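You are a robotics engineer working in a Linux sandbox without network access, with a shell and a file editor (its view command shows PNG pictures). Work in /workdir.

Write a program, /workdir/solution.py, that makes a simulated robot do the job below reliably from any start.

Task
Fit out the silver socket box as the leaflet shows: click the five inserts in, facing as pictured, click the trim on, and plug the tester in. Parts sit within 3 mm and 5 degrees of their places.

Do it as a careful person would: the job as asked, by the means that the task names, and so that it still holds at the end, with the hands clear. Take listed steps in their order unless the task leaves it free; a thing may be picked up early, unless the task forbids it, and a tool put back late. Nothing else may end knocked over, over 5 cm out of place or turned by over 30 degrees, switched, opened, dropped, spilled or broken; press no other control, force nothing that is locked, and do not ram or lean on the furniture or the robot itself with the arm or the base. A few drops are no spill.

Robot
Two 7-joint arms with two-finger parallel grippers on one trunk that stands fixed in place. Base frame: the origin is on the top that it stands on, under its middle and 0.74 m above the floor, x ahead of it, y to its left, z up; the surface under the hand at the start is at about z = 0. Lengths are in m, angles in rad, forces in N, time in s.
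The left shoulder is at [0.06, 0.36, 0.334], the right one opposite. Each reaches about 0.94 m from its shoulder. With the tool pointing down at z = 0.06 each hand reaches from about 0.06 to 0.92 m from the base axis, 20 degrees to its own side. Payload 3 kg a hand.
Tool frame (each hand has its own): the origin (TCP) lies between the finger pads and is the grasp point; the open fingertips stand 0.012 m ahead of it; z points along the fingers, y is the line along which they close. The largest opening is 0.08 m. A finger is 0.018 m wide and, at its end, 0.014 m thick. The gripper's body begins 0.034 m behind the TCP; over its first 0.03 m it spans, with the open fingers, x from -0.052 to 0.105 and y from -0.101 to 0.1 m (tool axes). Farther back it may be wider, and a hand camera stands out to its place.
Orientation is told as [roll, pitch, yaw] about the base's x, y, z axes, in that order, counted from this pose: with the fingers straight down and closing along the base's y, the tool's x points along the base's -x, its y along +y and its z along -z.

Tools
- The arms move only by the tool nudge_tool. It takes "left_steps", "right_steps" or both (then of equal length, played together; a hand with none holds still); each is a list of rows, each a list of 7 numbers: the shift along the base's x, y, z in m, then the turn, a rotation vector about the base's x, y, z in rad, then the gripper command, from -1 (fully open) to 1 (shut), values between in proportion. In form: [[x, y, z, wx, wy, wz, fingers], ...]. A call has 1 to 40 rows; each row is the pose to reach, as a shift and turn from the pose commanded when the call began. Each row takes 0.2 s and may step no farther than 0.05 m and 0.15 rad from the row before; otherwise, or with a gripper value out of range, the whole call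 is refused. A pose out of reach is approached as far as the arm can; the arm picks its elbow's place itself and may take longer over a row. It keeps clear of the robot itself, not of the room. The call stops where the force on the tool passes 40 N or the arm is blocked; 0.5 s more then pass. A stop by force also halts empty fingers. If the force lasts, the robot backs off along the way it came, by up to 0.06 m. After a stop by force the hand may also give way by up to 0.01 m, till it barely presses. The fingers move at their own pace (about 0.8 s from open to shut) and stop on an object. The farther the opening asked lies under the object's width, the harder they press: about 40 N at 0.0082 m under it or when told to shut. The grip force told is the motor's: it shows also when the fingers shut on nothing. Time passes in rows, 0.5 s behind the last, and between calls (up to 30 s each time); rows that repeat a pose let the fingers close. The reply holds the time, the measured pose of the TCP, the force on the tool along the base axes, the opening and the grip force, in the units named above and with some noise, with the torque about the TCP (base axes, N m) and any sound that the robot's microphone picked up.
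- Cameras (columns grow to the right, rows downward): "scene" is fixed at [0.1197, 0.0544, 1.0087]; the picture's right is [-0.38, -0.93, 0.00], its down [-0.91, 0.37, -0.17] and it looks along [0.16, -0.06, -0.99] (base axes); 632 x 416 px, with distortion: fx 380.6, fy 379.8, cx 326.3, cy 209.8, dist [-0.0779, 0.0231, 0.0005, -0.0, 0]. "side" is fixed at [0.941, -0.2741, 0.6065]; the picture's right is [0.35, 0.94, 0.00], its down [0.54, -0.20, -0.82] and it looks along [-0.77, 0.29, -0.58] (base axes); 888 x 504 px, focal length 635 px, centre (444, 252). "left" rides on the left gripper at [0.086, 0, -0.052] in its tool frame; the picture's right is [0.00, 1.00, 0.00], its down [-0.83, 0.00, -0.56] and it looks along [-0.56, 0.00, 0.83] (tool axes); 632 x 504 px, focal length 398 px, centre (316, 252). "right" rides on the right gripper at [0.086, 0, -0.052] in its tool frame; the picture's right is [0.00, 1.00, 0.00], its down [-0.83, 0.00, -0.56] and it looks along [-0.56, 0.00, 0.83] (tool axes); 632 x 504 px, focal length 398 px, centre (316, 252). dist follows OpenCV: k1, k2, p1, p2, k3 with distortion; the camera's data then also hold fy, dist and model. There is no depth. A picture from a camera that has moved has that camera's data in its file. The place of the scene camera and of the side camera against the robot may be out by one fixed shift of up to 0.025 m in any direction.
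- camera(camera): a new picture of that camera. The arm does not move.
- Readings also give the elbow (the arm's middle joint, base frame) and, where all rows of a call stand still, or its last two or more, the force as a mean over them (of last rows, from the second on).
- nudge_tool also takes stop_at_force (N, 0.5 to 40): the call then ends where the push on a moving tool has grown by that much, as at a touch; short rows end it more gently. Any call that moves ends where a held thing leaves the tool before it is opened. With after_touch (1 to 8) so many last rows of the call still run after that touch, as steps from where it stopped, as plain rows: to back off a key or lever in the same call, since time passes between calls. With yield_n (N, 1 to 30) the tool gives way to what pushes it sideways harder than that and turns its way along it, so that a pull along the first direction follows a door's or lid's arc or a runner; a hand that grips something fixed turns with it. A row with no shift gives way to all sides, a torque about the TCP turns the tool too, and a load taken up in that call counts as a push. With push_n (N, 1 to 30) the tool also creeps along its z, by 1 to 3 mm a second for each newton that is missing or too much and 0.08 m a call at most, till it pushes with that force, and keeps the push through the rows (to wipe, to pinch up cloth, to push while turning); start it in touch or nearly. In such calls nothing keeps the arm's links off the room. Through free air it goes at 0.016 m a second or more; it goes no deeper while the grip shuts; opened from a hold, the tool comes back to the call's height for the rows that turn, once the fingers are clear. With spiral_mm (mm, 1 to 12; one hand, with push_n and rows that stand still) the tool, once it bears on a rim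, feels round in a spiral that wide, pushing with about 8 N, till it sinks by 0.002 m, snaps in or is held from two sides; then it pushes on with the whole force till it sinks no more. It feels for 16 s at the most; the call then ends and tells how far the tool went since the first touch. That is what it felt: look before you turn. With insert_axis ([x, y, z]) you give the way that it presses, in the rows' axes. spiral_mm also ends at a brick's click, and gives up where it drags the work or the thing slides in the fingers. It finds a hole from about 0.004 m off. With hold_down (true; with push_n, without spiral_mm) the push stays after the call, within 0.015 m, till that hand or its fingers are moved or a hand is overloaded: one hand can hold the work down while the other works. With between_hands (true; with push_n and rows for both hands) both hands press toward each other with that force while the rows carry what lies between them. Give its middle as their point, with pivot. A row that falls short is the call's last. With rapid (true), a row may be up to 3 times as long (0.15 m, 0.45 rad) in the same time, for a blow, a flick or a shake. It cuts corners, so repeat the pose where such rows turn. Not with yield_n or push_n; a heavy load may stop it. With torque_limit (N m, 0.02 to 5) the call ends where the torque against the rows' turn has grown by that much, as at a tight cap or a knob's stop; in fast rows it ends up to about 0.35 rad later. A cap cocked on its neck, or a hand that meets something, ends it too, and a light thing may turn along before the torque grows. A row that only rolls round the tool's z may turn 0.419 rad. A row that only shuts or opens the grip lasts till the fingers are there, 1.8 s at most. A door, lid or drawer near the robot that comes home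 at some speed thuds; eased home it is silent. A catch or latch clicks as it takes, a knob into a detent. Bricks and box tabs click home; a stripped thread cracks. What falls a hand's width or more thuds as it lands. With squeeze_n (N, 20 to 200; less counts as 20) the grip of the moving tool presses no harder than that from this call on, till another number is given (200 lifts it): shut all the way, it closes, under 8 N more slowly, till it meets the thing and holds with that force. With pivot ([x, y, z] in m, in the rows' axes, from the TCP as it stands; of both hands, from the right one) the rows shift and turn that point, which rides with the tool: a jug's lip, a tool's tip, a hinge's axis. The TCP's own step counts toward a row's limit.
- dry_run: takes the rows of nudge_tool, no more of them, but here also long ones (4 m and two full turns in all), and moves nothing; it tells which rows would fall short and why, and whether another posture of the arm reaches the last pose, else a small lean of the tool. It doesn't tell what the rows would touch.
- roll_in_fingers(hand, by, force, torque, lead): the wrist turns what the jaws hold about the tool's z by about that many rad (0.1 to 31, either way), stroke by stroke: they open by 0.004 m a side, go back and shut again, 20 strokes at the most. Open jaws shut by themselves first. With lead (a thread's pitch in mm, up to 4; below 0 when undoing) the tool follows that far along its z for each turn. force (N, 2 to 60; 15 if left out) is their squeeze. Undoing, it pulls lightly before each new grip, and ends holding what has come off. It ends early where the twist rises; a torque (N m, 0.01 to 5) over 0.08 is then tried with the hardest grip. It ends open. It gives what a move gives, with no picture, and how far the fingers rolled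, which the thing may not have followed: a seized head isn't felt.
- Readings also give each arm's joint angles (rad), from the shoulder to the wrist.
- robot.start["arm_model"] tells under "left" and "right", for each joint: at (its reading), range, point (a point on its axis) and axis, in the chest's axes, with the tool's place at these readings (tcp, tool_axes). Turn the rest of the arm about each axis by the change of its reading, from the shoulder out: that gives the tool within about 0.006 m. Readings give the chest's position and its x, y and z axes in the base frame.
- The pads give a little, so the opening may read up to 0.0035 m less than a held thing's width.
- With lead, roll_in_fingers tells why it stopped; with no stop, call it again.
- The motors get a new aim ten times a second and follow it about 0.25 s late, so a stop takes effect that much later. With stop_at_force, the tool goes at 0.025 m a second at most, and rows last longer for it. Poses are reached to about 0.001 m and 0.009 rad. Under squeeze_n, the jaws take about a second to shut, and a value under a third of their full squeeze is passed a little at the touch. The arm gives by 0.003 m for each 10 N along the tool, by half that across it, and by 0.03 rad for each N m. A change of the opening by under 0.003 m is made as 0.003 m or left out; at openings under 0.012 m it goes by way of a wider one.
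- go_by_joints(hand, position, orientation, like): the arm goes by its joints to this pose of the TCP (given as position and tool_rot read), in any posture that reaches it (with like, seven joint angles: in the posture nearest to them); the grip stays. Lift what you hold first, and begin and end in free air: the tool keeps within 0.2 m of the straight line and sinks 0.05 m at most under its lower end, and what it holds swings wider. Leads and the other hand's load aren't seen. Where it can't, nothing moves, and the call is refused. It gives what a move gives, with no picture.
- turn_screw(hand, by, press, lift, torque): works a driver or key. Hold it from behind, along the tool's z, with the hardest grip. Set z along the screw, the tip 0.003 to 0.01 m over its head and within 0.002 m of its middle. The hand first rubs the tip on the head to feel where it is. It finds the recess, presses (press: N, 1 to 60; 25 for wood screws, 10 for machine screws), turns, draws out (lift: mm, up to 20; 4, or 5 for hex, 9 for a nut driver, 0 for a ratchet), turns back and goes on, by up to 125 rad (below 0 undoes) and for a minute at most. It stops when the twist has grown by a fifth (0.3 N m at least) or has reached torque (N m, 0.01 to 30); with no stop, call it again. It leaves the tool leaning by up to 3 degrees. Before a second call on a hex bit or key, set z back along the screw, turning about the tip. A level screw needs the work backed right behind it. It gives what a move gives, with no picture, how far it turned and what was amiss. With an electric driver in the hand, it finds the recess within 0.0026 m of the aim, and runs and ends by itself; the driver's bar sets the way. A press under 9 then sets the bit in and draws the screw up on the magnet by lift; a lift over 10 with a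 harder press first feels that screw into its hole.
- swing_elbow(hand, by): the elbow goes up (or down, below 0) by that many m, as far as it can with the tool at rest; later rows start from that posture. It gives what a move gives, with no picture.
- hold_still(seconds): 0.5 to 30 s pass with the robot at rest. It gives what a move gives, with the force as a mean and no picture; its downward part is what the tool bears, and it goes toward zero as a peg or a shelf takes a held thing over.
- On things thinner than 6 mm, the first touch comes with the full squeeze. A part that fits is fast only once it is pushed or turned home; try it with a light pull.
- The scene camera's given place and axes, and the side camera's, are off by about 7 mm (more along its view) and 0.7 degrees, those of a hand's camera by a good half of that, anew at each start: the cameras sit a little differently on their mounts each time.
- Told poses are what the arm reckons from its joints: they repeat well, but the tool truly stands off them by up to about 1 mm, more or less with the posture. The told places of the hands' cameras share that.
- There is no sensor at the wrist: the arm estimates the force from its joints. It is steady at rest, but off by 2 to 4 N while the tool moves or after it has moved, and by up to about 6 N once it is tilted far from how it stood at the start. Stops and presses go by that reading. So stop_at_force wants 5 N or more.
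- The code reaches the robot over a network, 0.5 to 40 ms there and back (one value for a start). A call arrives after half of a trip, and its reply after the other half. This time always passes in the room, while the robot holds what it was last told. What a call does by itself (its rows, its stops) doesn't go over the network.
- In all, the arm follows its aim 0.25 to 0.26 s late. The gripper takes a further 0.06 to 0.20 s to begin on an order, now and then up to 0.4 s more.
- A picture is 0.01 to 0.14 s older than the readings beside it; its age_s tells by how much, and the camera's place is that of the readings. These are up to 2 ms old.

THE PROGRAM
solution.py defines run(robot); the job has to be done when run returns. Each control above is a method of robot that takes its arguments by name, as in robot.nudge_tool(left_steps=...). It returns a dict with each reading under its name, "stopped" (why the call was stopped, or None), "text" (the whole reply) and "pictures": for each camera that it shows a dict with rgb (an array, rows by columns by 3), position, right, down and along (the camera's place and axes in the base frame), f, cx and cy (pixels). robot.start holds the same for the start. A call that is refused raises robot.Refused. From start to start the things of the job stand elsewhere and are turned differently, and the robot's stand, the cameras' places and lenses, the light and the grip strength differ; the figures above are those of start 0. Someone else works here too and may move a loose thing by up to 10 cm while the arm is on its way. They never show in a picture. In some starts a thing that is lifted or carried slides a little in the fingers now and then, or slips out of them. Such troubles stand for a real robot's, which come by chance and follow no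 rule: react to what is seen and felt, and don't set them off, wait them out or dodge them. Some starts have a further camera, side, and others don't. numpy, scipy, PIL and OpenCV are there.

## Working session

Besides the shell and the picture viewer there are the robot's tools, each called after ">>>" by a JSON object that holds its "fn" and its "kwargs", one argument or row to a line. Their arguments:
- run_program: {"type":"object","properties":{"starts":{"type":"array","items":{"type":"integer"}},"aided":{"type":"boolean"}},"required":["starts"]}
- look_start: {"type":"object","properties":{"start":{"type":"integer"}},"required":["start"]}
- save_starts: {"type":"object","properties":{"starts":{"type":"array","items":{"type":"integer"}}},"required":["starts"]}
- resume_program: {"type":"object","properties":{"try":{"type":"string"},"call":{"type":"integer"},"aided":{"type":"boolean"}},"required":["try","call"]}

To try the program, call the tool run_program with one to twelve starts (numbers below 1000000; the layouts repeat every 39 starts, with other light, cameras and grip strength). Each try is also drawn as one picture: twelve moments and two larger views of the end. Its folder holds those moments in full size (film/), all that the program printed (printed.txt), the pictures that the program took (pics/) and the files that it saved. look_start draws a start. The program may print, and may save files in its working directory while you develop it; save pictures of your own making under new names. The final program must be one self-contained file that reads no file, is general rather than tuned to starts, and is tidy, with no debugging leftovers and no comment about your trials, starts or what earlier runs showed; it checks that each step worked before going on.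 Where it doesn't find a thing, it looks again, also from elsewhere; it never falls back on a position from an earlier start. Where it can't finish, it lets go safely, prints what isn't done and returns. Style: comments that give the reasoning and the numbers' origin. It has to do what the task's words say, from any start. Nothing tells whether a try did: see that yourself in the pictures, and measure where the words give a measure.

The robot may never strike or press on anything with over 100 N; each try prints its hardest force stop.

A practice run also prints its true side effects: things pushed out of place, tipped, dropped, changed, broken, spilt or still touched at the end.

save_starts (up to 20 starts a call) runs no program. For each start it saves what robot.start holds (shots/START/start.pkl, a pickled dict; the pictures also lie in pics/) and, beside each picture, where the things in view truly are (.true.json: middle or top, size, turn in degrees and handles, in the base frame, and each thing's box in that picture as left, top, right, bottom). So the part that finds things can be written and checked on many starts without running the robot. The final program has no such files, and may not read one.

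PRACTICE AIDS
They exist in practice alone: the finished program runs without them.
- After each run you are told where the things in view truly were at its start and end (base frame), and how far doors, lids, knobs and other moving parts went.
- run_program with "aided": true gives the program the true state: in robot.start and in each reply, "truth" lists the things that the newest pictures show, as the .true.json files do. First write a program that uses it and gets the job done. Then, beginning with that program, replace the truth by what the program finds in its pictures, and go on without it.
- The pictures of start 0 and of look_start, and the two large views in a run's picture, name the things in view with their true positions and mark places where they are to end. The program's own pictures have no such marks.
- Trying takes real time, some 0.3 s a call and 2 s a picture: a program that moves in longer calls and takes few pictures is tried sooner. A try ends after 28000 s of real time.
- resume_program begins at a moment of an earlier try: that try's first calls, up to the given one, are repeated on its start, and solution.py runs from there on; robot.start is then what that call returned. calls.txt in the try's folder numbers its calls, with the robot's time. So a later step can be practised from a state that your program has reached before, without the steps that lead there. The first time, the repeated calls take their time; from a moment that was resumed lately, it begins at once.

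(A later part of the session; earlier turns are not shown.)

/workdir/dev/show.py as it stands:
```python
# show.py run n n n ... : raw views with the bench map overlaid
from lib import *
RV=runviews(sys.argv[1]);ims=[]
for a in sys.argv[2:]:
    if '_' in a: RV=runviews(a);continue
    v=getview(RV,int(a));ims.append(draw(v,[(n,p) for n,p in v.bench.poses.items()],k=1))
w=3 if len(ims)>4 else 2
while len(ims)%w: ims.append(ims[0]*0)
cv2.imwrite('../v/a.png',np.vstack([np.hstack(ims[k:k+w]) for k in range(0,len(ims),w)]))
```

```bash
cd /workdir/dev; sed -n 359,420p ../runs/038_start44*/log.txt | grep -v 'go_by\|camera\|find_seated' | cut -c1-220 | tail -32; python show.py 038_start24 121 138 140 145 148 161
```

```text
find green insert 0.00 None (0.6s)
refit green insert 0.00 [247.4  74.7  19.    0.    0.  -90.2] d[ -2.2   3.8 -12.    0.    0.    0. ] (0.1s)
find green insert 0.00 None (0.5s)
refit green insert 0.00 [241.3  77.1  19.    0.    0.   -6.1] d[ -8.3   6.1 -12.    0.   -0.   84.1] (0.1s)
refit green insert 0.05 [ 452.4 -444.4   29.1  156.6  -36.   -59.4] d[ 0.7 -2.  -2.2 -0.2  1.  -0.3] (0.1s)
refit green insert 0.05 [ 637.5 -437.    33.9 -105.6   40.  -130.9] d[-1.4  1.2  1.3  0.3  7.6 -6.6] (0.1s)
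refit green insert -0.05 [ 223.7 -487.5   32.4  143.    11.9 -170.8] d[ 0.  -0.1 -0.1  0.1  0.   0. ] (0.1s)
find_fallen green insert 12 -10 [ 637.5 -437.    33.9 -105.6   40.  -130.9] | -11 [ 452.4 -444.4   29.1  156.6  -36.   -59.4] | -34 [ 223.7 -487.5   32.4  143.    11.9 -170.8] (33.8s)
next_move white insert right take [193.  377.9  43.4 180.   35.    1.4] goal [250.2 227.   31.    0.    0.  -90.2] slack 0.018000000000000002 open 0.061 (0.5s)
refit white insert 0.95 [191.3 378.8  19.   -0.1   0.    1.3] d[ 0.1  1.   0.  -0.1  0.1 -0.1] (0.2s)
  #171 t452 nudge r [236.4 378.7 104.9] [   0.   -34.9 -178.7] F [-1.2  0.6 -0.2] gap 60.8   
  #172 t455 nudge r [212.5 379.7  72.1] [   0.   -34.9 -178.6] F [ 0.3  0.6 -1.2] gap 60.8   
  #173 t458 nudge r [193.3 379.4  43.5] [   0.4  -35.1 -178.9] F [-0.8  0.7 -1.8] gap 60.8   
find_held white insert 0.81 d[-0.1  0.7  0.1  0.  -0.  -0. ] (0.0s)
  #175 t459 nudge r [192.9 378.8  43.5] [   0.1  -35.5 -178.8] F [-0.9  1.1 -1.3] gap 44.2   
       true white socket insert (0.191, 0.379, 0.019, -179.0, 0)
  #176 t467 nudge r [248.  235.2 111.3] [  0.4 -34.8  95.9] F [-1.7 -0.9 -0.4] gap 44.2   
       true white socket insert (0.248, 0.237, 0.087, 96.0, 1)
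DROP white insert 0.5004396104140019
  #177 t468 nudge r [248.  235.3 111.3] [  0.4 -34.8  96. ] F [-1.6 -1.1 -0.2] gap 80.1   
       true white socket insert (0.244, 0.228, 0.058, 111.0, 47)
  #178 t470 hold_ r [248.  235.3 111.3] [  0.4 -34.8  96. ] F [-1.7 -0.9  0.2] gap 80.1   
  #179 t472 nudge r [248.  235.3 111.3] [  0.4 -34.8  96. ] F [-1.8 -1.   0.2] gap 0.0   
TROUBLE it left the fingers
  #180 t473 nudge r [248.  235.3 111.2] [  0.4 -34.8  95.9] F [-1.6 -1.   0.2] gap 53.3   
  #181 t476 nudge r [251.5 200.8 160.6] [  0.3 -34.8  96. ] F [-2.7 -0.9 -0.1] gap 53.3   
  #183 t480 nudge r [279.2 237.  250.6] [   0.1   14.2 -179.9] F [ 1.6  1.5 -0.7] gap 80.1   
find white insert 0.18 [190.1 -21.8  19.    0.    0.  -21.8] (1.2s)
refit white insert 0.14 [252.7 229.5  33.   -0.    0.  -97.5] d[ 2.5  2.5  2.   0.   0.  -7.3] (0.1s)
refit white insert 0.12 [252.7 176.5  31.1   8.8   1.8 -90.5] d[ 2.7  1.6  0.1  1.8 -8.8 -0.4] (0.1s)
refit white insert 0.16 [251.  124.7  28.4  -5.5   5.8 175.9] d[  1.2   1.8  -2.6   9.   -0.6 -93.4] (0.1s)
refit white insert 0.14 [252.8  71.3  32.2  -3.3  -9.5   1.9] d[  3.2   0.3   1.2 -10.   -5.1  91.6] (0.1s)
```

View /workdir/v/a.png

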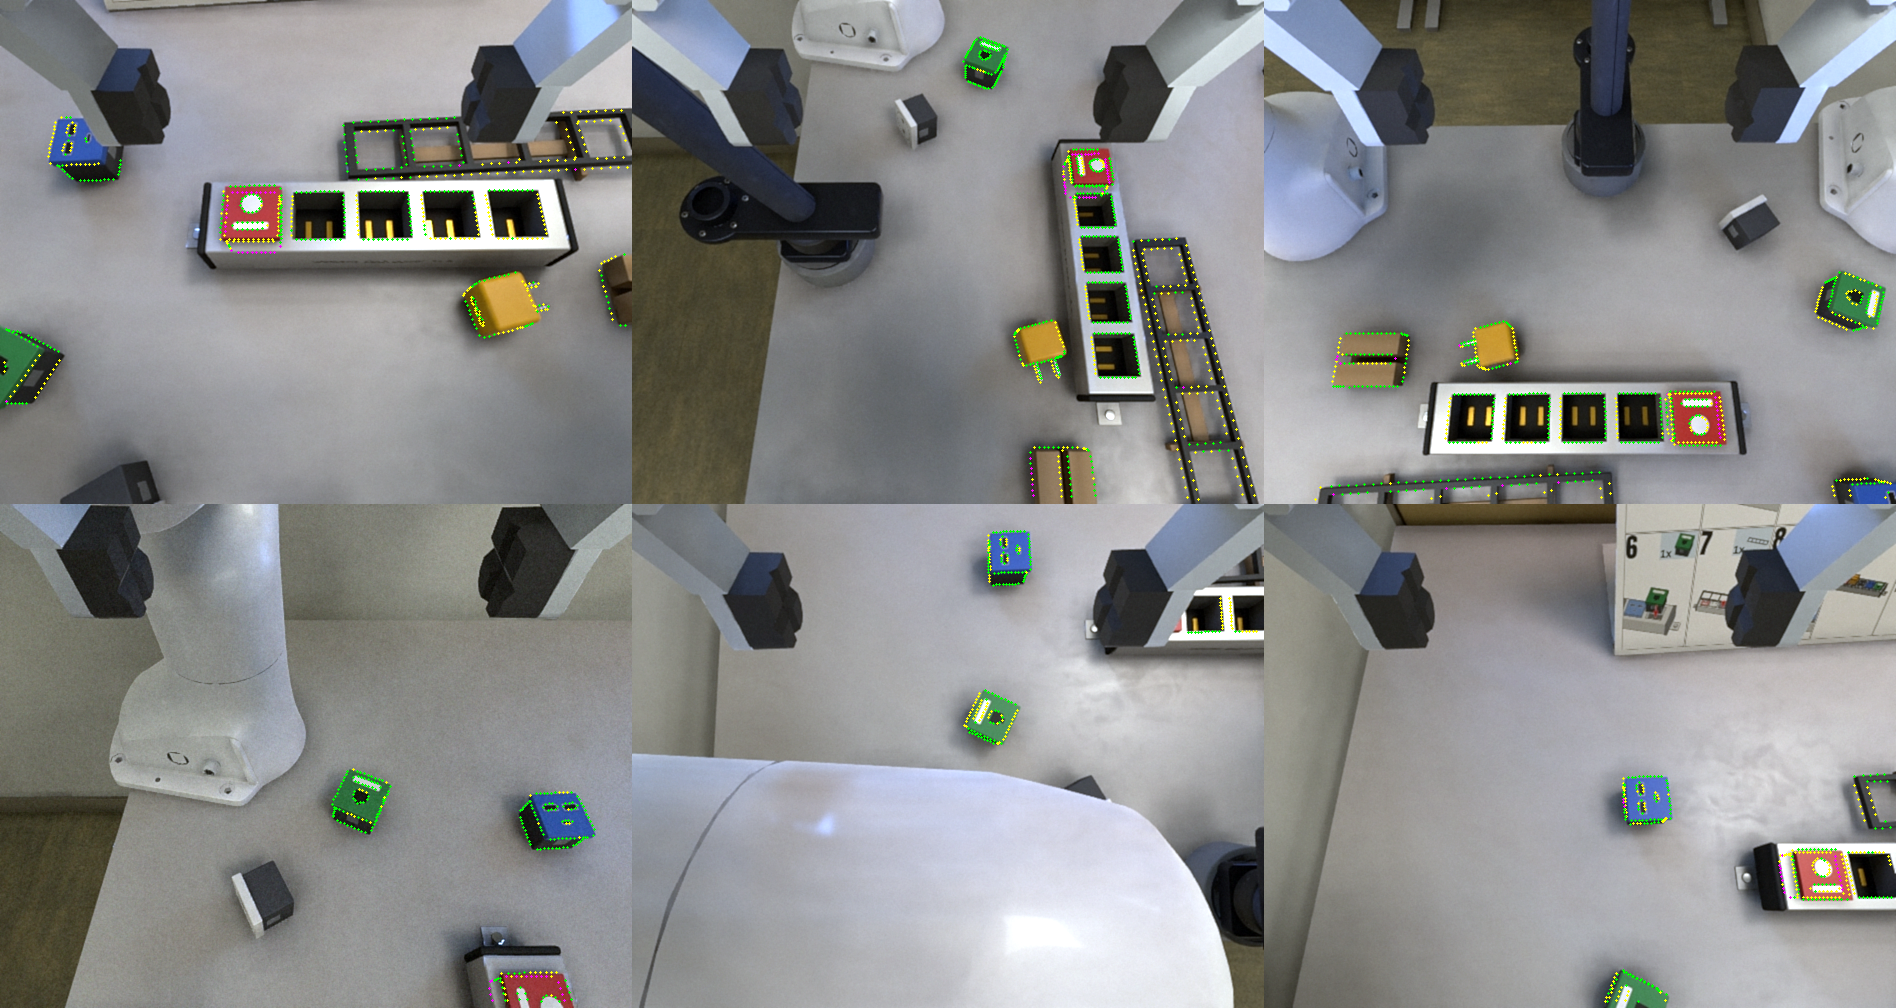

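```bash
cd /workdir/dev; grep -n 'true black socket\|^find black\|find_fallen\|confirm\|TROUBLE\|DROP\|=====\| camera \|next_move\|make_room' ../runs/038_start22*/log.txt | cut -c1-220 | sed -n '/===== black/,$p' | head -70
```

```text
495:===== black insert
496:next_move black insert right take [ 473.6 -212.7   39.  -180.     0.   -40.1] goal [300.3 124.8  31.    0.    0.  -89.8] slack 0.018000000000000002 open 0.061 (0.6s)
498:  #236 camera right
503:  #240 camera right
507:       true black socket insert (0.38, -0.032, 0.087, -66.0, 1)
509:       true black socket insert (0.383, -0.038, 0.104, -67.0, 19)
510:DROP black insert 0.34165615715572195
512:       true black socket insert (0.374, -0.026, 0.027, -101.0, 36)
516:TROUBLE it left the fingers
521:  #251 camera right
522:find black insert 0.37 [380.2 -41.8  19.    0.    0.  -97.7] (1.3s)
528:  #253 camera right
529:find black insert 0.27 [373.7  25.5  19.    0.    0.  -97.5] (1.1s)
540:find_fallen black insert 2 34 [376.2 -31.9  35.6 157.8 -34.6  93.3] | 32 [380.5  25.7  27.7  31.7  52.7 119.6] | 16 [ 301.5  114.6   68.4 -175.9   30.9  -90. ] (27.7s)
542:  #255 camera right
544:  #257 camera right
552:confirm black insert 4 None (7.5s)
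554:  #259 camera right
556:  #261 camera right
564:confirm black insert 4 None (6.7s)
566:  #263 camera right
568:  #265 camera right
576:confirm black insert 4 None (6.0s)
578:  #267 camera right
579:find black insert 0.40 [376.5 -16.   19.   -0.    0.  -93.7] (1.2s)
585:  #269 camera right
586:find black insert 0.23 [355.9  -9.5  19.    0.   -0.    3.5] (1.1s)
594:  #273 camera left
595:find black insert 0.32 [382.7 314.2  19.   -0.   -0.  121.3] (1.2s)
602:  #276 camera left
603:find black insert 0.27 [167.3 166.   19.   -0.    0.   78.8] (0.9s)
610:  #279 camera left
611:find black insert 0.28 [264.9  74.   19.    0.    0.   59.4] (0.9s)
618:  #282 camera left
619:find black insert 0.28 [ 331.2 -500.3   19.    -0.     0.    85.4] (0.9s)
625:  #284 camera left
626:find black insert 0.45 [374.3 -23.3  19.   -0.    0.   77.8] (1.1s)
632:  #286 camera left
633:find black insert 0.61 [375.  -15.5  19.    0.   -0.   68.4] (1.2s)
639:  #288 camera left
640:find black insert 0.41 [404.1 145.1  19.   -0.   -0.  -86.5] (1.0s)
646:  #290 camera left
647:find black insert 0.38 [398.8 172.   19.   -0.   -0.  172. ] (1.0s)
654:  #293 camera right
655:find black insert 0.39 [377.1 -34.8  19.    0.    0.   81.6] (0.9s)
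661:  #295 camera right
662:find black insert 0.33 [384.4 -28.6  19.   -0.   -0.  171.1] (1.3s)
670:find_fallen black insert 12 50 [ 375.4  -30.7   27.9 -153.4  -23.5  166.1] | -2 [-68.4 226.7  30.1 151.9   0.2 -89.4] | -32 [ 339.7 -482.    28.1    7.9   45.5  -79.9] (36.8s)
672:  #297 camera right
674:  #299 camera right
682:confirm black insert 14 [373.7 -30.9  25.8 153.3  13.   -9.3] (6.0s)
683:next_move black insert right take [ 377.   -36.7   43.9  166.5   14.6 -102.7] goal [ 390.  -180.    21.6   86.1    0.     0. ] slack 0 open 0.057 (0.7s)
685:  #301 camera right
689:find black insert 0.36 [397.7  88.   19.2  -0.    0.1 -98.2] (0.9s)
691:TROUBLE things do not lie as they did
692:next_move black insert right take [ 376.3  -69.9   34.3 -178.    25.   -99.1] goal [ 430.  -180.    21.6   -0.   -86.1   90. ] slack 0 open 0.055 (2.0s)
694:  #303 camera right
697:find black insert 0.29 [396.8 127.3  19.   -0.   -0.    0.2] (1.1s)
699:TROUBLE things do not lie as they did
700:next_move black insert NONE (131.0s)
701:next_move black insert right take [373.5 -14.5  50.1 160.7   0.    0.6] goal [300.3 124.8  31.    0.    0.  -89.8] slack 0.018000000000000002 open 0.061 (0.9s)
702:next_move black insert right take [373.5 -14.5  50.1 160.7   0.    0.6] goal [300.3 124.8  31.    0.    0.  -89.8] slack 0.018000000000000002 open 0.061 (0.8s)
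703:next_move black insert right take [373.5 -14.5  50.1 160.7   0.    0.6] goal [300.3 124.8  31.    0.    0.  -89.8] slack 0.018000000000000002 open 0.061 (0.8s)
704:make_room black insert right take [ 241.3   19.7   33.8 -179.9    0.   -20.1] goal [150.   20.   17.8  90.    0.    0. ] slack 0 open 0.051 (13.7s)
707:  #306 camera right
713:  #310 camera right
719:  #313 camera right
727:next_move black insert NONE (130.7s)
728:next_move black insert right take [373.5 -14.5  50.1 160.7   0.    0.6] goal [300.3 124.8  31.    0.    0.  -89.8] slack 0.018000000000000002 open 0.061 (0.7s)
729:make_room black insert NONE (10.7s)
```

```bash
cd /workdir/dev; for r in 47 50 26 41 42; do echo "== $r"; grep -n 'true black trim\|find_fallen\|confirm\|TROUBLE\|DROP\|=====\|next_move\|make_room\|HEARD' ../runs/038_start$r*/log.txt | cut -c1-200 | sed -n '/===== trim/,/===== tester/p' | head -30; done
```

```text
== 47
1033:===== trim
1034:next_move trim left take [ 396.6   67.7   26.  -180.    -0.   -85.3] goal [300.4 -24.9  46.    0.    0.   90.1] slack 0.003 open 0.068 (0.4s)
1044:       true black trim frame (0.397, 0.068, 0.016, -85.0, 0)
1046:       true black trim frame (0.358, 0.03, 0.069, -87.0, 0)
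1048:       true black trim frame (0.358, 0.031, 0.084, -87.0, 0)
1049:DROP trim 0
1051:       true black trim frame (0.389, 0.029, 0.015, -86.0, 9)
1055:TROUBLE it left the fingers
1065:next_move trim NONE (0.1s)
1066:make_room trim NONE (0.0s)
1067:TROUBLE no way to take it
1074:next_move trim NONE (0.1s)
1075:make_room trim NONE (0.0s)
1076:TROUBLE no way to take it
1083:next_move trim NONE (0.1s)
1084:make_room trim NONE (0.0s)
1085:TROUBLE no way to take it
1092:next_move trim NONE (0.1s)
1093:make_room trim NONE (0.0s)
1094:TROUBLE no way to take it
1101:next_move trim NONE (0.1s)
1102:make_room trim NONE (0.0s)
1103:TROUBLE no way to take it
1110:next_move trim NONE (0.1s)
1111:make_room trim NONE (0.0s)
1112:TROUBLE no way to take it
1119:next_move trim NONE (0.1s)
1120:make_room trim NONE (0.0s)
1121:TROUBLE no way to take it
1122:TROUBLE the trim could not be fitted
== 50
1243:===== trim
1244:next_move trim left take [ 391.    -4.1   24.7 -180.    -0.2  -77.1] goal [300.  -25.4  46.    0.    0.   90.2] slack 0.003 open 0.064 (0.2s)
1250:TROUBLE things do not lie as they did
1251:next_move trim left take [386.6  45.7  26.1 180.   14.9 -77.5] goal [300.  -25.4  46.    0.    0.   90.2] slack 0.003 open 0.064 (0.4s)
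1262:       true black trim frame (0.32, -0.008, 0.071, -87.0, 0)
1264:       true black trim frame (0.32, -0.007, 0.086, -87.0, 0)
1265:DROP trim 0
1267:       true black trim frame (0.32, -0.008, 0.054, -87.0, 0)
1270:TROUBLE it left the fingers
1286:next_move trim NONE (0.1s)
1287:next_move trim NONE (0.1s)
1288:make_room trim NONE (0.1s)
1289:TROUBLE no way to take it
1296:next_move trim NONE (0.1s)
1297:next_move trim NONE (0.1s)
1298:make_room trim NONE (0.1s)
1299:TROUBLE no way to take it
1306:next_move trim NONE (0.1s)
1307:next_move trim NONE (0.1s)
1308:make_room trim NONE (0.1s)
1309:TROUBLE no way to take it
1316:next_move trim NONE (0.1s)
1317:next_move trim NONE (0.1s)
1318:make_room trim NONE (0.1s)
1319:TROUBLE no way to take it
1326:next_move trim NONE (0.1s)
1327:next_move trim NONE (0.1s)
1328:make_room trim NONE (0.1s)
1329:TROUBLE no way to take it
1336:next_move trim NONE (0.1s)
== 26
734:===== trim
735:next_move trim right take [ 439.8   13.7   26.  -180.    -0.   -99. ] goal [300.1  75.1  46.    0.    0.   90.1] slack 0.003 open 0.074 (0.4s)
746:       true black trim frame (0.374, 0.041, 0.073, -95.0, 1)
748:       true black trim frame (0.375, 0.041, 0.088, -95.0, 1)
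749:DROP trim 0
751:       true black trim frame (0.375, 0.043, 0.01, -96.0, 12)
755:TROUBLE it left the fingers
765:next_move trim left take [373.9  43.9  20.2 179.4  -3.8 173.5] goal [430.  300.    6.5   0.    0.   90. ] slack 0 open 0.074 (0.6s)
778:       true black trim frame (0.43, 0.3, 0.072, -90.0, 0)
782:       true black trim frame (0.43, 0.299, 0.036, -90.0, 0)
784:       true black trim frame (0.43, 0.3, 0.007, -90.0, 0)
786:       true black trim frame (0.43, 0.3, 0.004, -90.0, 0)
788:next_move trim left take [430.  300.   16.5 180.    0.   90. ] goal [300.1  75.1  46.    0.    0.   90.1] slack 0.003 open 0.074 (0.3s)
800:       true black trim frame (0.301, 0.074, 0.071, -90.0, 0)
802:       true black trim frame (0.301, 0.075, 0.071, -90.0, 0)
806:       true black trim frame (0.3, 0.076, 0.057, -90.0, 0)
812:       true black trim frame (0.3, 0.075, 0.057, -90.0, 0)
815:       true black trim frame (0.301, 0.076, 0.057, -90.0, 1)
817:       true black trim frame (0.299, 0.076, 0.057, -90.0, 0)
819:       true black trim frame (0.301, 0.074, 0.057, -90.0, 0)
821:       true black trim frame (0.3, 0.075, 0.047, -90.0, 0)
835:  #432 t970 nudge l [300.3  75.5  56. ] [ -0.4   0.  -89.7] F [ 0.5 -2.2  0.9] gap 56.9 stopped in row 20 (left hand): the force on the tool changed by as much as was asked; the commanded pose now
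836:       true black trim frame (0.3, 0.075, 0.046, -90.0, 0)
846:===== tester
== 41
990:===== trim
991:next_move trim left take [379.4  -8.4  26.1 180.    0.   91.2] goal [250.3  24.5  46.    0.    0.   89.8] slack 0.003 open 0.074 (0.5s)
1003:       true black trim frame (0.341, 0.003, 0.072, -89.0, 0)
1005:       true black trim frame (0.341, 0.002, 0.087, -89.0, 0)
1006:DROP trim 0
1008:       true black trim frame (0.343, 0.005, 0.01, -93.0, 13)
1011:TROUBLE it left the fingers
1021:next_move trim left take [341.4   5.2  20.6 179.9   2.5  -3.4] goal [390.  320.    6.5   0.    0.   90. ] slack 0 open 0.074 (0.7s)
1032:       true black trim frame (0.389, 0.32, 0.071, -90.0, 0)
1036:       true black trim frame (0.39, 0.319, 0.036, -90.0, 0)
1038:       true black trim frame (0.389, 0.32, 0.006, -90.0, 0)
1040:       true black trim frame (0.39, 0.32, 0.004, -90.0, 0)
1042:next_move trim right take [390.  320.   16.5 180.    0.  -90. ] goal [250.3  24.5  46.    0.    0.   89.8] slack 0.003 open 0.074 (0.4s)
1057:       true black trim frame (0.39, 0.32, 0.004, -91.0, 0)
1058:TROUBLE it left the fingers
1071:next_move trim right take [390.7 319.3  14.3 180.    0.1  89.3] goal [250.3  24.5  46.    0.    0.   89.8] slack 0.003 open 0.074 (0.4s)
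1087:       true black trim frame (0.251, 0.025, 0.072, -90.0, 0)
1092:       true black trim frame (0.25, 0.025, 0.057, -90.0, 1)
1099:       true black trim frame (0.25, 0.026, 0.057, -90.0, 1)
1101:       true black trim frame (0.25, 0.026, 0.058, -90.0, 1)
1103:       true black trim frame (0.251, 0.025, 0.057, -90.0, 0)
1105:       true black trim frame (0.25, 0.025, 0.057, -90.0, 1)
1107:       true black trim frame (0.25, 0.025, 0.047, -90.0, 0)
1121:  #607 t1368 nudge r [250.2  24.5  56.1] [  0.    0.  -89.8] F [ 0.4 -0.9  2.7] gap 57.0 stopped in row 21 (right hand): the force on the tool changed by as much as was asked; the commanded pose 
1122:       true black trim frame (0.25, 0.025, 0.046, -90.0, 0)
1132:===== tester
== 42
735:===== trim
736:next_move trim left take [389.1  26.1  26.2 180.    0.1  91.6] goal [300.3 -24.8  46.    0.    0.   89.9] slack 0.003 open 0.064 (0.4s)
747:       true black trim frame (0.39, 0.026, 0.016, -88.0, 0)
749:       true black trim frame (0.315, -0.016, 0.072, -90.0, 0)
751:       true black trim frame (0.315, -0.017, 0.086, -90.0, 0)
752:DROP trim 0
754:       true black trim frame (0.315, -0.017, 0.054, -90.0, 0)
757:TROUBLE it left the fingers
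779:find_fallen trim 2 222 [315.5 -17.   54.4  -0.1   0.   90.4] | 20 [317.6 -16.9  46.6  41.6   0.3 -89.5] | -2 [318.5  -6.6  16.    0.    0.   90.3] (12.6s)
790:confirm trim 4 [315.3 -16.8  54.7  -0.    0.   90.4] (1.2s)
791:next_move trim left take [315.3 -16.8  64.7 180.    0.   90.4] goal [300.3 -24.8  46.    0.    0.   89.9] slack 0.003 open 0.074 (0.3s)
802:       true black trim frame (0.3, -0.025, 0.071, -90.0, 0)
804:       true black trim frame (0.3, -0.024, 0.071, -90.0, 0)
808:       true black trim frame (0.301, -0.025, 0.057, -90.0, 0)
814:       true black trim frame (0.3, -0.024, 0.057, -90.0, 1)
816:       true black trim frame (0.3, -0.025, 0.057, -90.0, 1)
818:       true black trim frame (0.3, -0.025, 0.057, -90.0, 0)
820:       true black trim frame (0.3, -0.024, 0.058, -90.0, 0)
822:       true black trim frame (0.3, -0.025, 0.057, -90.0, 0)
824:       true black trim frame (0.3, -0.025, 0.047, -90.0, 0)
838:  #437 t1009 nudge l [300.1 -24.8  56.5] [  0.1  -0.2 -90.4] F [0.5 2.6 0.3] gap 56.8 stopped in row 22 (left hand): the force on the tool changed by as much as was asked; the commanded pose now l
839:       true black trim frame (0.3, -0.025, 0.046, -90.0, 0)
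849:===== tester
```

```bash
cd /workdir/dev; sed -n 1056,1068p ../runs/038_start47*/log.txt | cut -c1-200;  sed -n 1270,1290p ../runs/038_start50*/log.txt | cut -c1-200; sed -n 1042,1060p ../runs/038_start41*/log.txt | cut -c1-220; cat x1.py
```

```text
  #513 t1240 nudge l [358.6  31.6  98.4] [ 0.2 -0.3 92.6] F [ 0.1 -0.2 -0.8] gap 66.1   
  #514 t1243 nudge l [358.8  31.1 157.9] [ 0.2 -0.3 92.7] F [-1.8 -1.9 -0.5] gap 66.1   
  #515 t1245 go_by l [358.1  -0.5 250.5] [ 0.  14.2 90.2] F [-1.4 -1.2  0.3] gap 66.1   dq 0.05
  #516 t1246 nudge l [358.1  -0.6 250.4] [ 0.1 14.2 90.2] F [-1.5 -1.2  0.4] gap 80.0   
  #517 camera left
refit trim 0.93 [389.   30.6  15.2  -8.3  -2.8  94.2] d[ 0.1 -0.4 -0.9  3.2 -8.  -0. ] (0.2s)
find trim 0.93 [389.   30.6  15.2  -8.3  -2.8  94.2] (2.0s)
refit trim 0.34 [300.5 -25.1  49.2   0.   -0.  -90. ] d[ 0.2 -0.2  3.2 -0.  -0.  -0.1] (0.1s)
find_seated trim 0.37 [300.4 -25.   48.6   0.   -0.  -90. ] d[ 0.1 -0.1  2.6 -0.  -0.  -0.1] (0.1s)
next_move trim NONE (0.1s)
make_room trim NONE (0.0s)
TROUBLE no way to take it
  #518 t1250 go_by l [389.   -1.1 250.3] [ 0.2 14.2 90.2] F [-1.9 -1.8 -0.7] gap 80.0   dq 0.00
TROUBLE it left the fingers
  #609 t1521 nudge l [319.5  -9.   97.5] [  0.  -15.   92.9] F [0.2 1.3 0.1] gap 66.0   
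  #610 t1524 nudge l [320.6 -24.  155.4] [ -0.1 -15.   92.9] F [-0.3  2.1 -0.5] gap 66.0   
  #611 t1526 go_by l [343.1 -30.8 250.5] [  0.3  14.3 135.3] F [-0.9  0.7 -0.8] gap 66.0   dq 0.07
  #612 t1527 nudge l [342.7 -31.1 250.1] [  0.3  14.2 135.2] F [-1.   0.5 -0.9] gap 79.9   
  #613 camera left
refit trim 0.80 [311.8  12.9  16.   -0.    0.   92.9] d[-0.   0.1 -0.1 -0.   0.  -0. ] (0.1s)
find trim 0.00 None (2.2s)
refit trim 0.41 [300.5 -24.9  44.8   0.   -0.  -90.2] d[ 0.5  0.5 -1.2 -0.  -0.  -0.4] (0.1s)
find_seated trim 0.46 [300.1 -25.2  44.6   0.   -0.  -89.8] d[ 0.1  0.1 -1.4 -0.  -0.  -0.1] (0.2s)
  #614 t1533 go_by l [342.1  14.1 250.9] [   0.2   14.2 -134.9] F [-0.1  0.4 -0.7] gap 79.9   dq 0.01
  #615 camera left
refit trim 0.78 [316.7  -3.6  36.6  -1.4   0.5  93.1] d[ 4.2 -5.4 20.6 -0.5 -1.4  0.1] (0.1s)
find trim 0.78 [316.7  -3.6  36.6  -1.4   0.5  93.1] (2.0s)
refit trim 0.38 [300.2 -25.5  45.    4.3  -0.9 -89.8] d[ 0.2 -0.1 -1.  -0.9 -4.3  0.1] (0.1s)
find_seated trim 0.36 [300.  -25.5  46.5   0.    0.  -89.8] d[-0.  -0.1  0.5  0.  -0.  -0.1] (0.1s)
next_move trim NONE (0.1s)
next_move trim NONE (0.1s)
make_room trim NONE (0.1s)
TROUBLE no way to take it
  #616 t1537 go_by l [339.3  18.8 249.9] [   0.2   14.2 -135. ] F [ 0.3  0.4 -0.5] gap 79.9   dq 0.05
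next_move trim right take [390.  320.   16.5 180.    0.  -90. ] goal [250.3  24.5  46.    0.    0.   89.8] slack 0.003 open 0.074 (0.4s)
  #555 t1278 go_by l [370.  360.  438.7] [ 0.1 -0.2  0.2] F [ 0.8 -2.4 -1.5] gap 65.9   dq 0.00
  #556 t1281 go_by r [517.1 -43.4 229.3] [ 6.5  4.3 37.5] F [ 0.7 -4.2  3.7] gap 53.3   dq 0.02
  #557 t1283 go_by r [409.6 304.8 117.8] [ 0.4 -0.3 86.7] F [ 0.6 -2.2  1.8] gap 53.3   dq 0.03
  #558 t1284 go_by r [390.2 320.   91.9] [-0.2  0.2 89.7] F [ 0.1 -1.2  1.4] gap 53.3   dq 0.05
  #559 t1286 nudge r [390.  319.9  91.5] [-0.2  0.2 90.2] F [ 1.  -1.7  1.5] gap 79.9   
  #560 camera right
refit trim 0.93 [389.9 319.2   4.3  -0.    0.2  89.7] d[-0.1 -0.8 -2.2 -0.2 -0.  -0.3] (0.2s)
  #561 t1287 nudge r [390.  319.9  91.5] [-0.2  0.2 90.2] F [ 1.  -1.7  1.5] gap 74.0   
  #562 t1289 nudge r [389.8 319.3  49.3] [-0.1 -0.2 89.7] F [0.1 0.2 2.5] gap 74.0   
  #563 t1292 nudge r [389.7 319.1  13.8] [ 0.4  0.3 89.7] F [-1.1 -1.5  2.8] gap 74.0   
  #564 camera right
find_held trim 0.77 d[-0.7 -0.3 -0.6  0.  -0.  -0. ] (0.3s)
  #565 t1294 nudge r [389.9 319.3  14.4] [ 0.4  0.3 89.7] F [-1.2 -1.5  2.5] gap 57.0   
  #566 t1296 nudge r [389.7 318.9  65.4] [ 0.3  0.4 89.7] F [-0.7 -1.9  1.4] gap 0.0 stopped in row 6 (right hand): the held thing left the tool; the commanded pose is now the measured one  
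       true black trim frame (0.39, 0.32, 0.004, -91.0, 0)
TROUBLE it left the fingers
  #567 t1298 nudge r [389.6 319.2  65.6] [ 0.3  0.3 89.7] F [-0.6 -1.6  1.2] gap 65.9   
  #568 t1301 nudge r [389.7 319.1 125.5] [ 0.3  0.3 89.7] F [ 0.5 -0.5  0.2] gap 65.9   
from lib import *
np.set_printoptions(precision=1,suppress=True,linewidth=200)
def P(*a): return pose_at(np.array(a[:3])*MM,Rotation.from_euler('xyz',np.array(a[3:])*DEG).as_matrix())
for run,name,pose in [('037_start22','trim',P(378.6,108.1,11.3,-13.5,0,86.4)),('037_start47','trim',P(386.7,-.5,11.1,-13.5,0.2,89.4)),('037_start50','trim',P(366,20.1,10.7,-13.1,0.1,90.9)),('037_start26','white insert',P(300,127,32,0,0,0))]:
    RV=runviews(run);v=getview(RV,max(RV));b=v.bench;b.poses[name]=pose;pl=Planner(v.arms,b)
    print(run,pp(b.rest),pp(b.poses['box']))
    around=b.solids(name).near(pose[:3,3],.25);beside=Solids(b.things(name)).near(pose[:3,3],.15);itself=Solids(SHAPES[name].placed(pose))
    gs=list(grips(name,pose,False));tk=list(pl.takeable(name,pose,gs,AMPLE));print(len(gs),len(tk))
    for g in [g for g in gs if lean_of(pose@g.hold)<.25][:12]:
        tool=pose@g.hold;way=np.array([backed(tool,d) for d in (0,.01,.02,.035,.05,STAND_OFF)])
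        print(pp(g.hold),1000*np.array([clearance(itself,way[:3],hand_balls(g.width+3*MM)).min(),clearance(around,way,PALM).min(),clearance(around,tool,finger_balls(g.width)),*[clearance(beside,way,finger_balls(g.width+2*p*MM)).min() for p in (2,3,5,8)]]))
    p=pl.next_move(name,v.q,[]);print(p and (p.hand,pp(pose@p.grip.hold),pp(p.goal.pose)))
```

```bash
cd /workdir/dev; sed -i "s/^for run,name,pose in .*/for run,name,pose in [('038_start47','trim',P(389,30.6,15.2,-8.3,-2.8,94.2))]:/" x1.py; python x1.py; python show.py 038_start47 517 038_start22 255 257 297 301 303
```

```text
038_start47 [397.2  69.1   0.   -0.   -0.1  94.7] [300.4 -24.9  42.    0.    0.  -89.9]
36 0
[  0.   0.  10. 180.   0. 180.] [ 1.  -5.8 -1.2 -3.1 -4.1 -6.1 -9. ]
[ 26.   0.  10. 180.   0. 180.] [ 1.  -4.6 -3.  -5.  -6.  -7.3 -8.2]
[-26.   0.  10. 180.   0. 180.] [ 1.  -7.1  0.7 -1.3 -2.3 -4.2 -7.2]
[ 52.   0.  10. 180.   0. 180.] [ 1.  -3.3 -4.3 -5.8 -6.2 -6.5 -7. ]
[-52.   0.  10. 180.   0. 180.] [ 1.  -8.4  2.5  0.6 -0.4 -2.4 -5.4]
[  0.   0.  10. 180.   0.   0.] [ 1.  -5.8 -1.2 -3.1 -4.1 -6.1 -9. ]
[ 26.   0.  10. 180.   0.   0.] [ 1.  -4.6 -3.  -5.  -6.  -7.3 -8.2]
[-26.   0.  10. 180.   0.   0.] [ 1.  -7.1  0.7 -1.3 -2.3 -4.2 -7.2]
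[ 52.   0.  10. 180.   0.   0.] [ 1.  -3.3 -4.3 -5.8 -6.2 -6.5 -7. ]
[-52.   0.  10. 180.   0.   0.] [ 1.  -8.4  2.5  0.6 -0.4 -2.4 -5.4]
[  0.   0.  10. 180.   0.  90.] [ 1.   0.1 -2.  -2.1 -2.1 -2.  -2. ]
[  0.   -0.8   9.9 180.  -15.   90. ] [ 1.  24.3 -1.8 -1.9 -2.  -1.8 -1.9]
None
```

View /workdir/v/a.png

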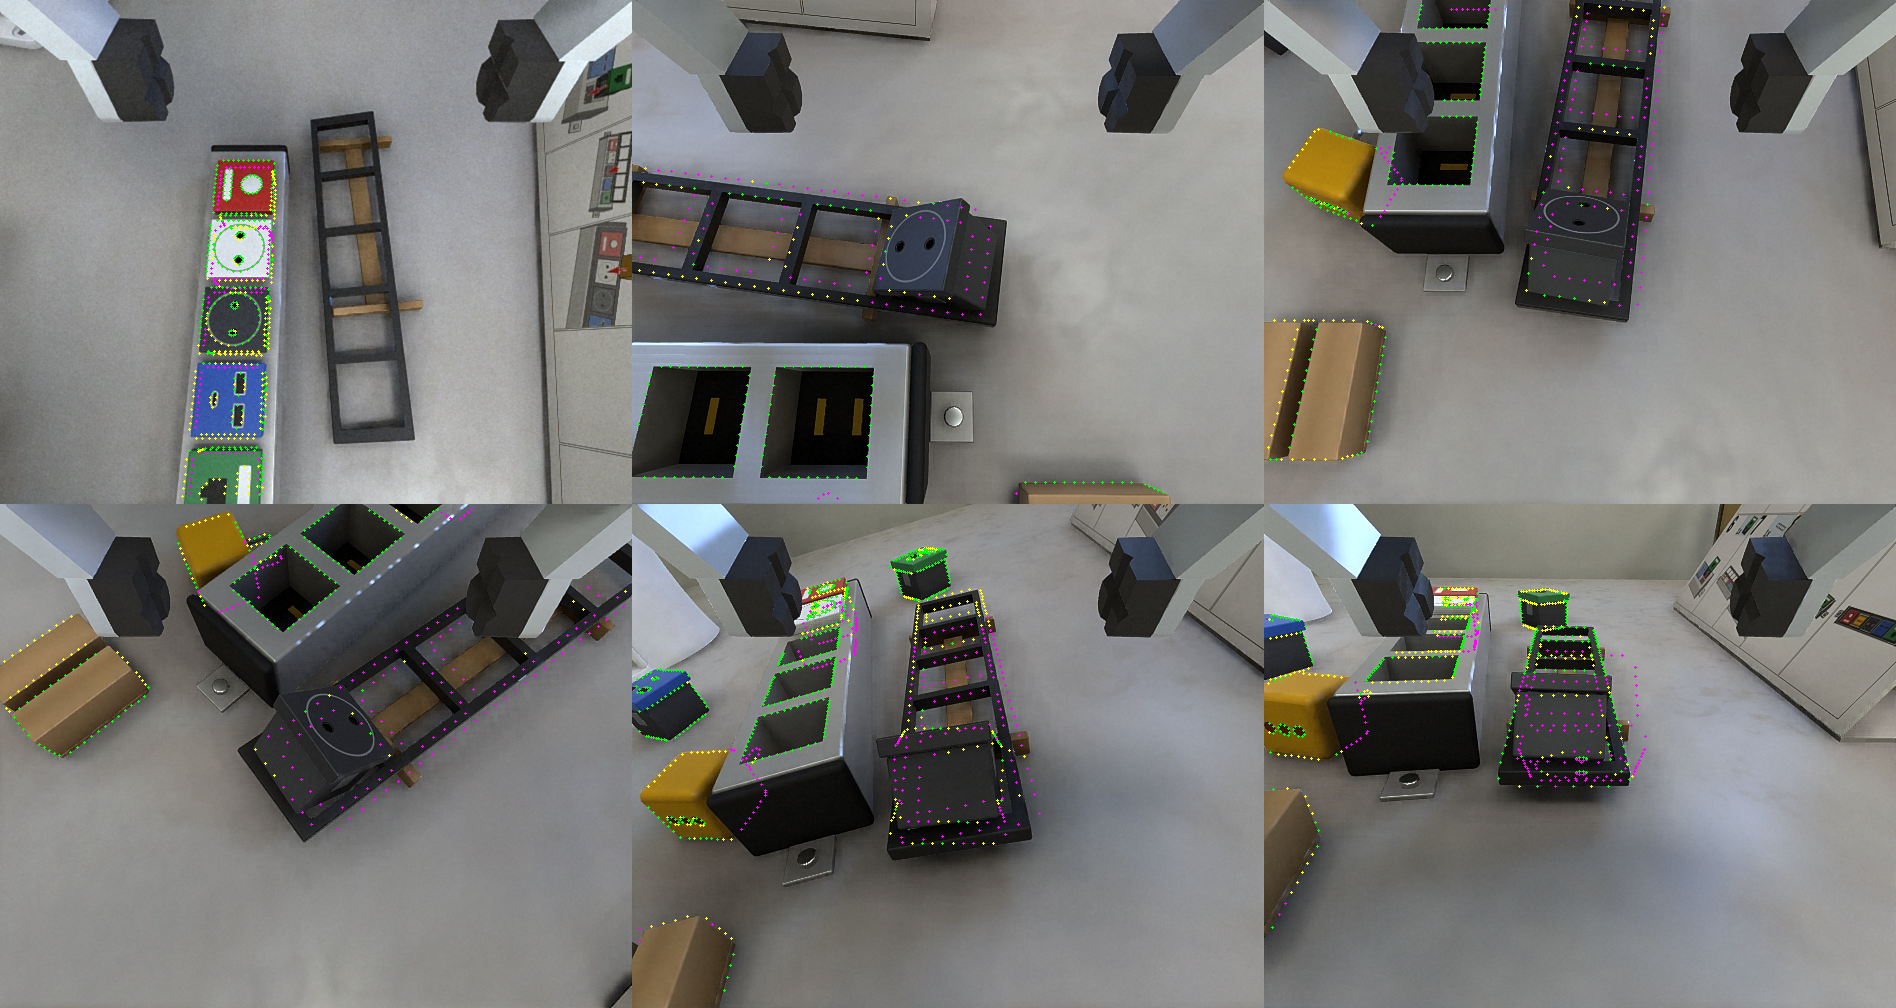

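```bash
cd /workdir/dev; cat t10.py all2.sh x5.py x4.py; cat common.py
```

```text
from t2 import *
from plot import plan_im
def case(seed,mode):
    rng=np.random.default_rng(seed);s=int(rng.integers(28));arms,b,P=world(s)
    n=[*INSERTS,'tester','tester'][rng.integers(7)] if mode!='trim' else 'trim'
    for m in PARTS[:PARTS.index(n)]: b.poses[m]=b.seat(m)
    th=Solids(b.things(n));sh=SHAPES[n]
    while 1:
        p=np.array([rng.uniform(.03,.52),BOX[s][1]+rng.uniform(-.4,.38)])
        if mode=='base': a=rng.uniform(-2,1.2);r=rng.uniform(.115,.17);p=np.array([.06+r*np.cos(a),.36+r*np.sin(a)])
        if mode=='pole': a=rng.uniform(-1.5,1.5);r=rng.uniform(.08,.14);p=np.array([r*np.cos(a),r*np.sin(a)])
        up=sh.ups[0] if mode!='tumble' else sh.ups[rng.integers(1,len(sh.ups))]
        T=sh.resting(p,turn(rng.uniform(0,7)*Z)@turns_with([up],400)[0])
        if th.distance(transform(T,np.vstack([sh.corners(),sh.edges['point']]))).min()>0 and (mode in('base','pole') or np.hypot(*p)>.09 and np.hypot(p[0]-.06,abs(p[1])-.36)>.13): break
    b.poses[n]=T;return s,n,arms,b,P
if __name__=='__main__':
  import os
  mode=os.environ.get('MODE','')
  for seed in map(int,sys.argv[1:]):
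    s,n,arms,b,P=case(seed,mode);now={h:PARK for h in HANDS};t0=time.time();p=b.poses[n][:2,3];w=f'{seed} L{s} {n} {pp(b.poses[n])} r{np.hypot(p[0]-.06,abs(p[1])-.36):.3f} '
    for k in range(5):
        p=P.next_move(n,now,[]) or P.make_room(n,now,[])
        if not p: w+='NONE';break
        jp=P.joint_path(p.hand,now[p.hand],p.posture,.08)
        m=getattr(p,'name',n)
        w+='%s%s%s%.0f/%.0f%s%s '%('' if m==n else m[:4]+':','' if p.grip.width else 'SHOVE',p.hand[0]+'X'*p.grip.crooked,lean_of(b.poses[m]@p.grip.hold)/DEG,lean_of(p.goal.pose@p.grip.hold)/DEG,'' if p.grip.opening-p.grip.width>.009 or not p.grip.width else 'tight','NOPATH' if jp is None else '+'*(len(jp)-1))
        b.poses[m]=p.goal.pose
        if p.goal.slack: break
    else: w+='LOOP'
    print(w,'%.0fs'%(time.time()-t0),flush=True)
#!/bin/sh
cd /workdir/dev; export OMP_NUM_THREADS=1 OPENBLAS_NUM_THREADS=1
python ${1:-t2.py} $(seq 0 2 ${2:-27}) > o1.txt 2>&1 &
python ${1:-t2.py} $(seq 1 2 ${2:-27}) > o2.txt 2>&1; wait; cat o1.txt o2.txt | sort -n
from x4 import *
import time
np.set_printoptions(precision=1,suppress=True,linewidth=200)
FIX={('037_start22',50):(.17,.262,.019,-136,180),('037_start23',49):(.127,-.039,.019,6,180),('037_start40',48):(.15,.115,.019,-56,180),('037_start44',59):(.1467,.2685,.019,-150,180),('037_start22',251):(.165,.202,.019,0,180)}
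E=[e for e in episodes(sys.argv[3:]) if len(e[2])==2 or e[1]=='trim']
k,m=int(sys.argv[1]),int(sys.argv[2])
for run,name,vs,t in E[k::m]:
    t=FIX.get((run,vs[0]),t);RV=runviews(run);V=[getview(RV,n) for n in vs];others=V[0].bench.things(name);shape=SHAPES[name];t0=time.time()
    F=find_fallen(name,V,others);w=''
    for f in distinct(F,3):
        p=confirm(V,shape,f.pose,others)
        w+=' | %.0f e%.0f %s'%(f.score,np.linalg.norm(f.pose[:3,3]-t[:3])*1000,'-' if p is None else 'OK e%.0f'%(np.linalg.norm(p[:3,3]-t[:3])*1000))
    print(run,name,vs,t[4],len(F),'%.0fs'%(time.time()-t0),w,flush=True)
# dataset of seek episodes: (run, name, [view numbers of the first tour], truth)
from lib import *
import re
def episodes(pats):
    out=[]
    for pat in pats:
      for d in sorted(glob.glob(f'/workdir/runs/{pat}')):
        L=open(d+'/log.txt').read().split('\n');name=None
        for i,l in enumerate(L):
            if l.startswith('====='): name=l[6:].strip()
            if l.startswith('TROUBLE it left'):
                vs=[];j=i
                while len(vs)<2 and j<len(L)-1 and not L[j].startswith('next_move'):
                    j+=1;m=re.match(r'  #(\d+) camera',L[j])
                    if m: vs.append(int(m[1]))
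                while j<len(L)-1 and not L[j].startswith(('find_held','TROUBLE it is nowhere')): j+=1
                t=[x for x in L[:j] if 'true '+TN[name] in x]
                out.append((d.split('/')[-1],name,vs,eval(t[-1][t[-1].index('('):]) if t else None))
    return out
if __name__=='__main__':
    for e in episodes(sys.argv[1:]): print(e)
import json,pickle,glob,numpy as np,cv2,sys
sys.path.insert(0,'/workdir/dev'); sys.path.insert(0,'/workdir')
from mont import mont
def truth(s):
    T={}
    for f in glob.glob(f'/workdir/shots/{s}/pics/*.true.json'):
        for t in json.load(open(f))['things']: T[t['name']]=t
    return T
def start(s): return pickle.load(open(f'/workdir/shots/{s}/start.pkl','rb'))
def loadpic(png):
    d=json.load(open(png[:-4]+'.json'))
    for k in ('position','right','down','along','dist'):
        if k in d: d[k]=np.array(d[k],float)
    d['rgb']=cv2.imread(png)[:,:,::-1].copy()
    return d
def proj(p,P):
    P=np.asarray(P,float)-p['position']
    x=P@p['right'];y=P@p['down'];z=np.maximum(P@p['along'],1e-4)
    x=x/z;y=y/z
    if 'dist' in p:
        k1,k2,p1,p2,k3=p['dist'];r=x*x+y*y;g=1+k1*r+k2*r*r+k3*r**3
        x,y=x*g+2*p1*x*y+p2*(r+2*x*x),y*g+p1*(r+2*y*y)+2*p2*x*y
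    return np.stack([p['cx']+p['f']*x,p['cy']+p.get('fy',p['f'])*y],-1)
def rect(p,o,u,v,w,h,res):
    a,b=np.meshgrid((np.arange(int(w/res))+.5)*res-w/2,(np.arange(int(h/res))+.5)*res-h/2)
    P=np.array(o)+a[...,None]*np.array(u)+b[...,None]*np.array(v)
    m=proj(p,P).astype(np.float32)
    return cv2.remap(p['rgb'],m[...,0],m[...,1],cv2.INTER_CUBIC)
def ray(p,uv):
    if 'dist' in p:
        K=np.array([[p['f'],0,p['cx']],[0,p['fy'],p['cy']],[0,0,1]])
        x,y=cv2.undistortPoints(np.array([[uv]],float),K,p['dist'])[0,0]
    else: x,y=(uv[0]-p['cx'])/p['f'],(uv[1]-p['cy'])/p['f']
    d=p['along']+x*p['right']+y*p['down']; return d/np.linalg.norm(d)
def onz(p,uv,z):
    d=ray(p,uv); return p['position']+d*(z-p['position'][2])/d[2]
def tri(obs):
    A=np.zeros((3,3));b=np.zeros(3)
    for p,uv in obs:
        d=ray(p,uv);M=np.eye(3)-np.outer(d,d);A+=M;b+=M@p['position']
    return np.linalg.solve(A,b)
np.set_printoptions(precision=4,suppress=True,linewidth=200)
```

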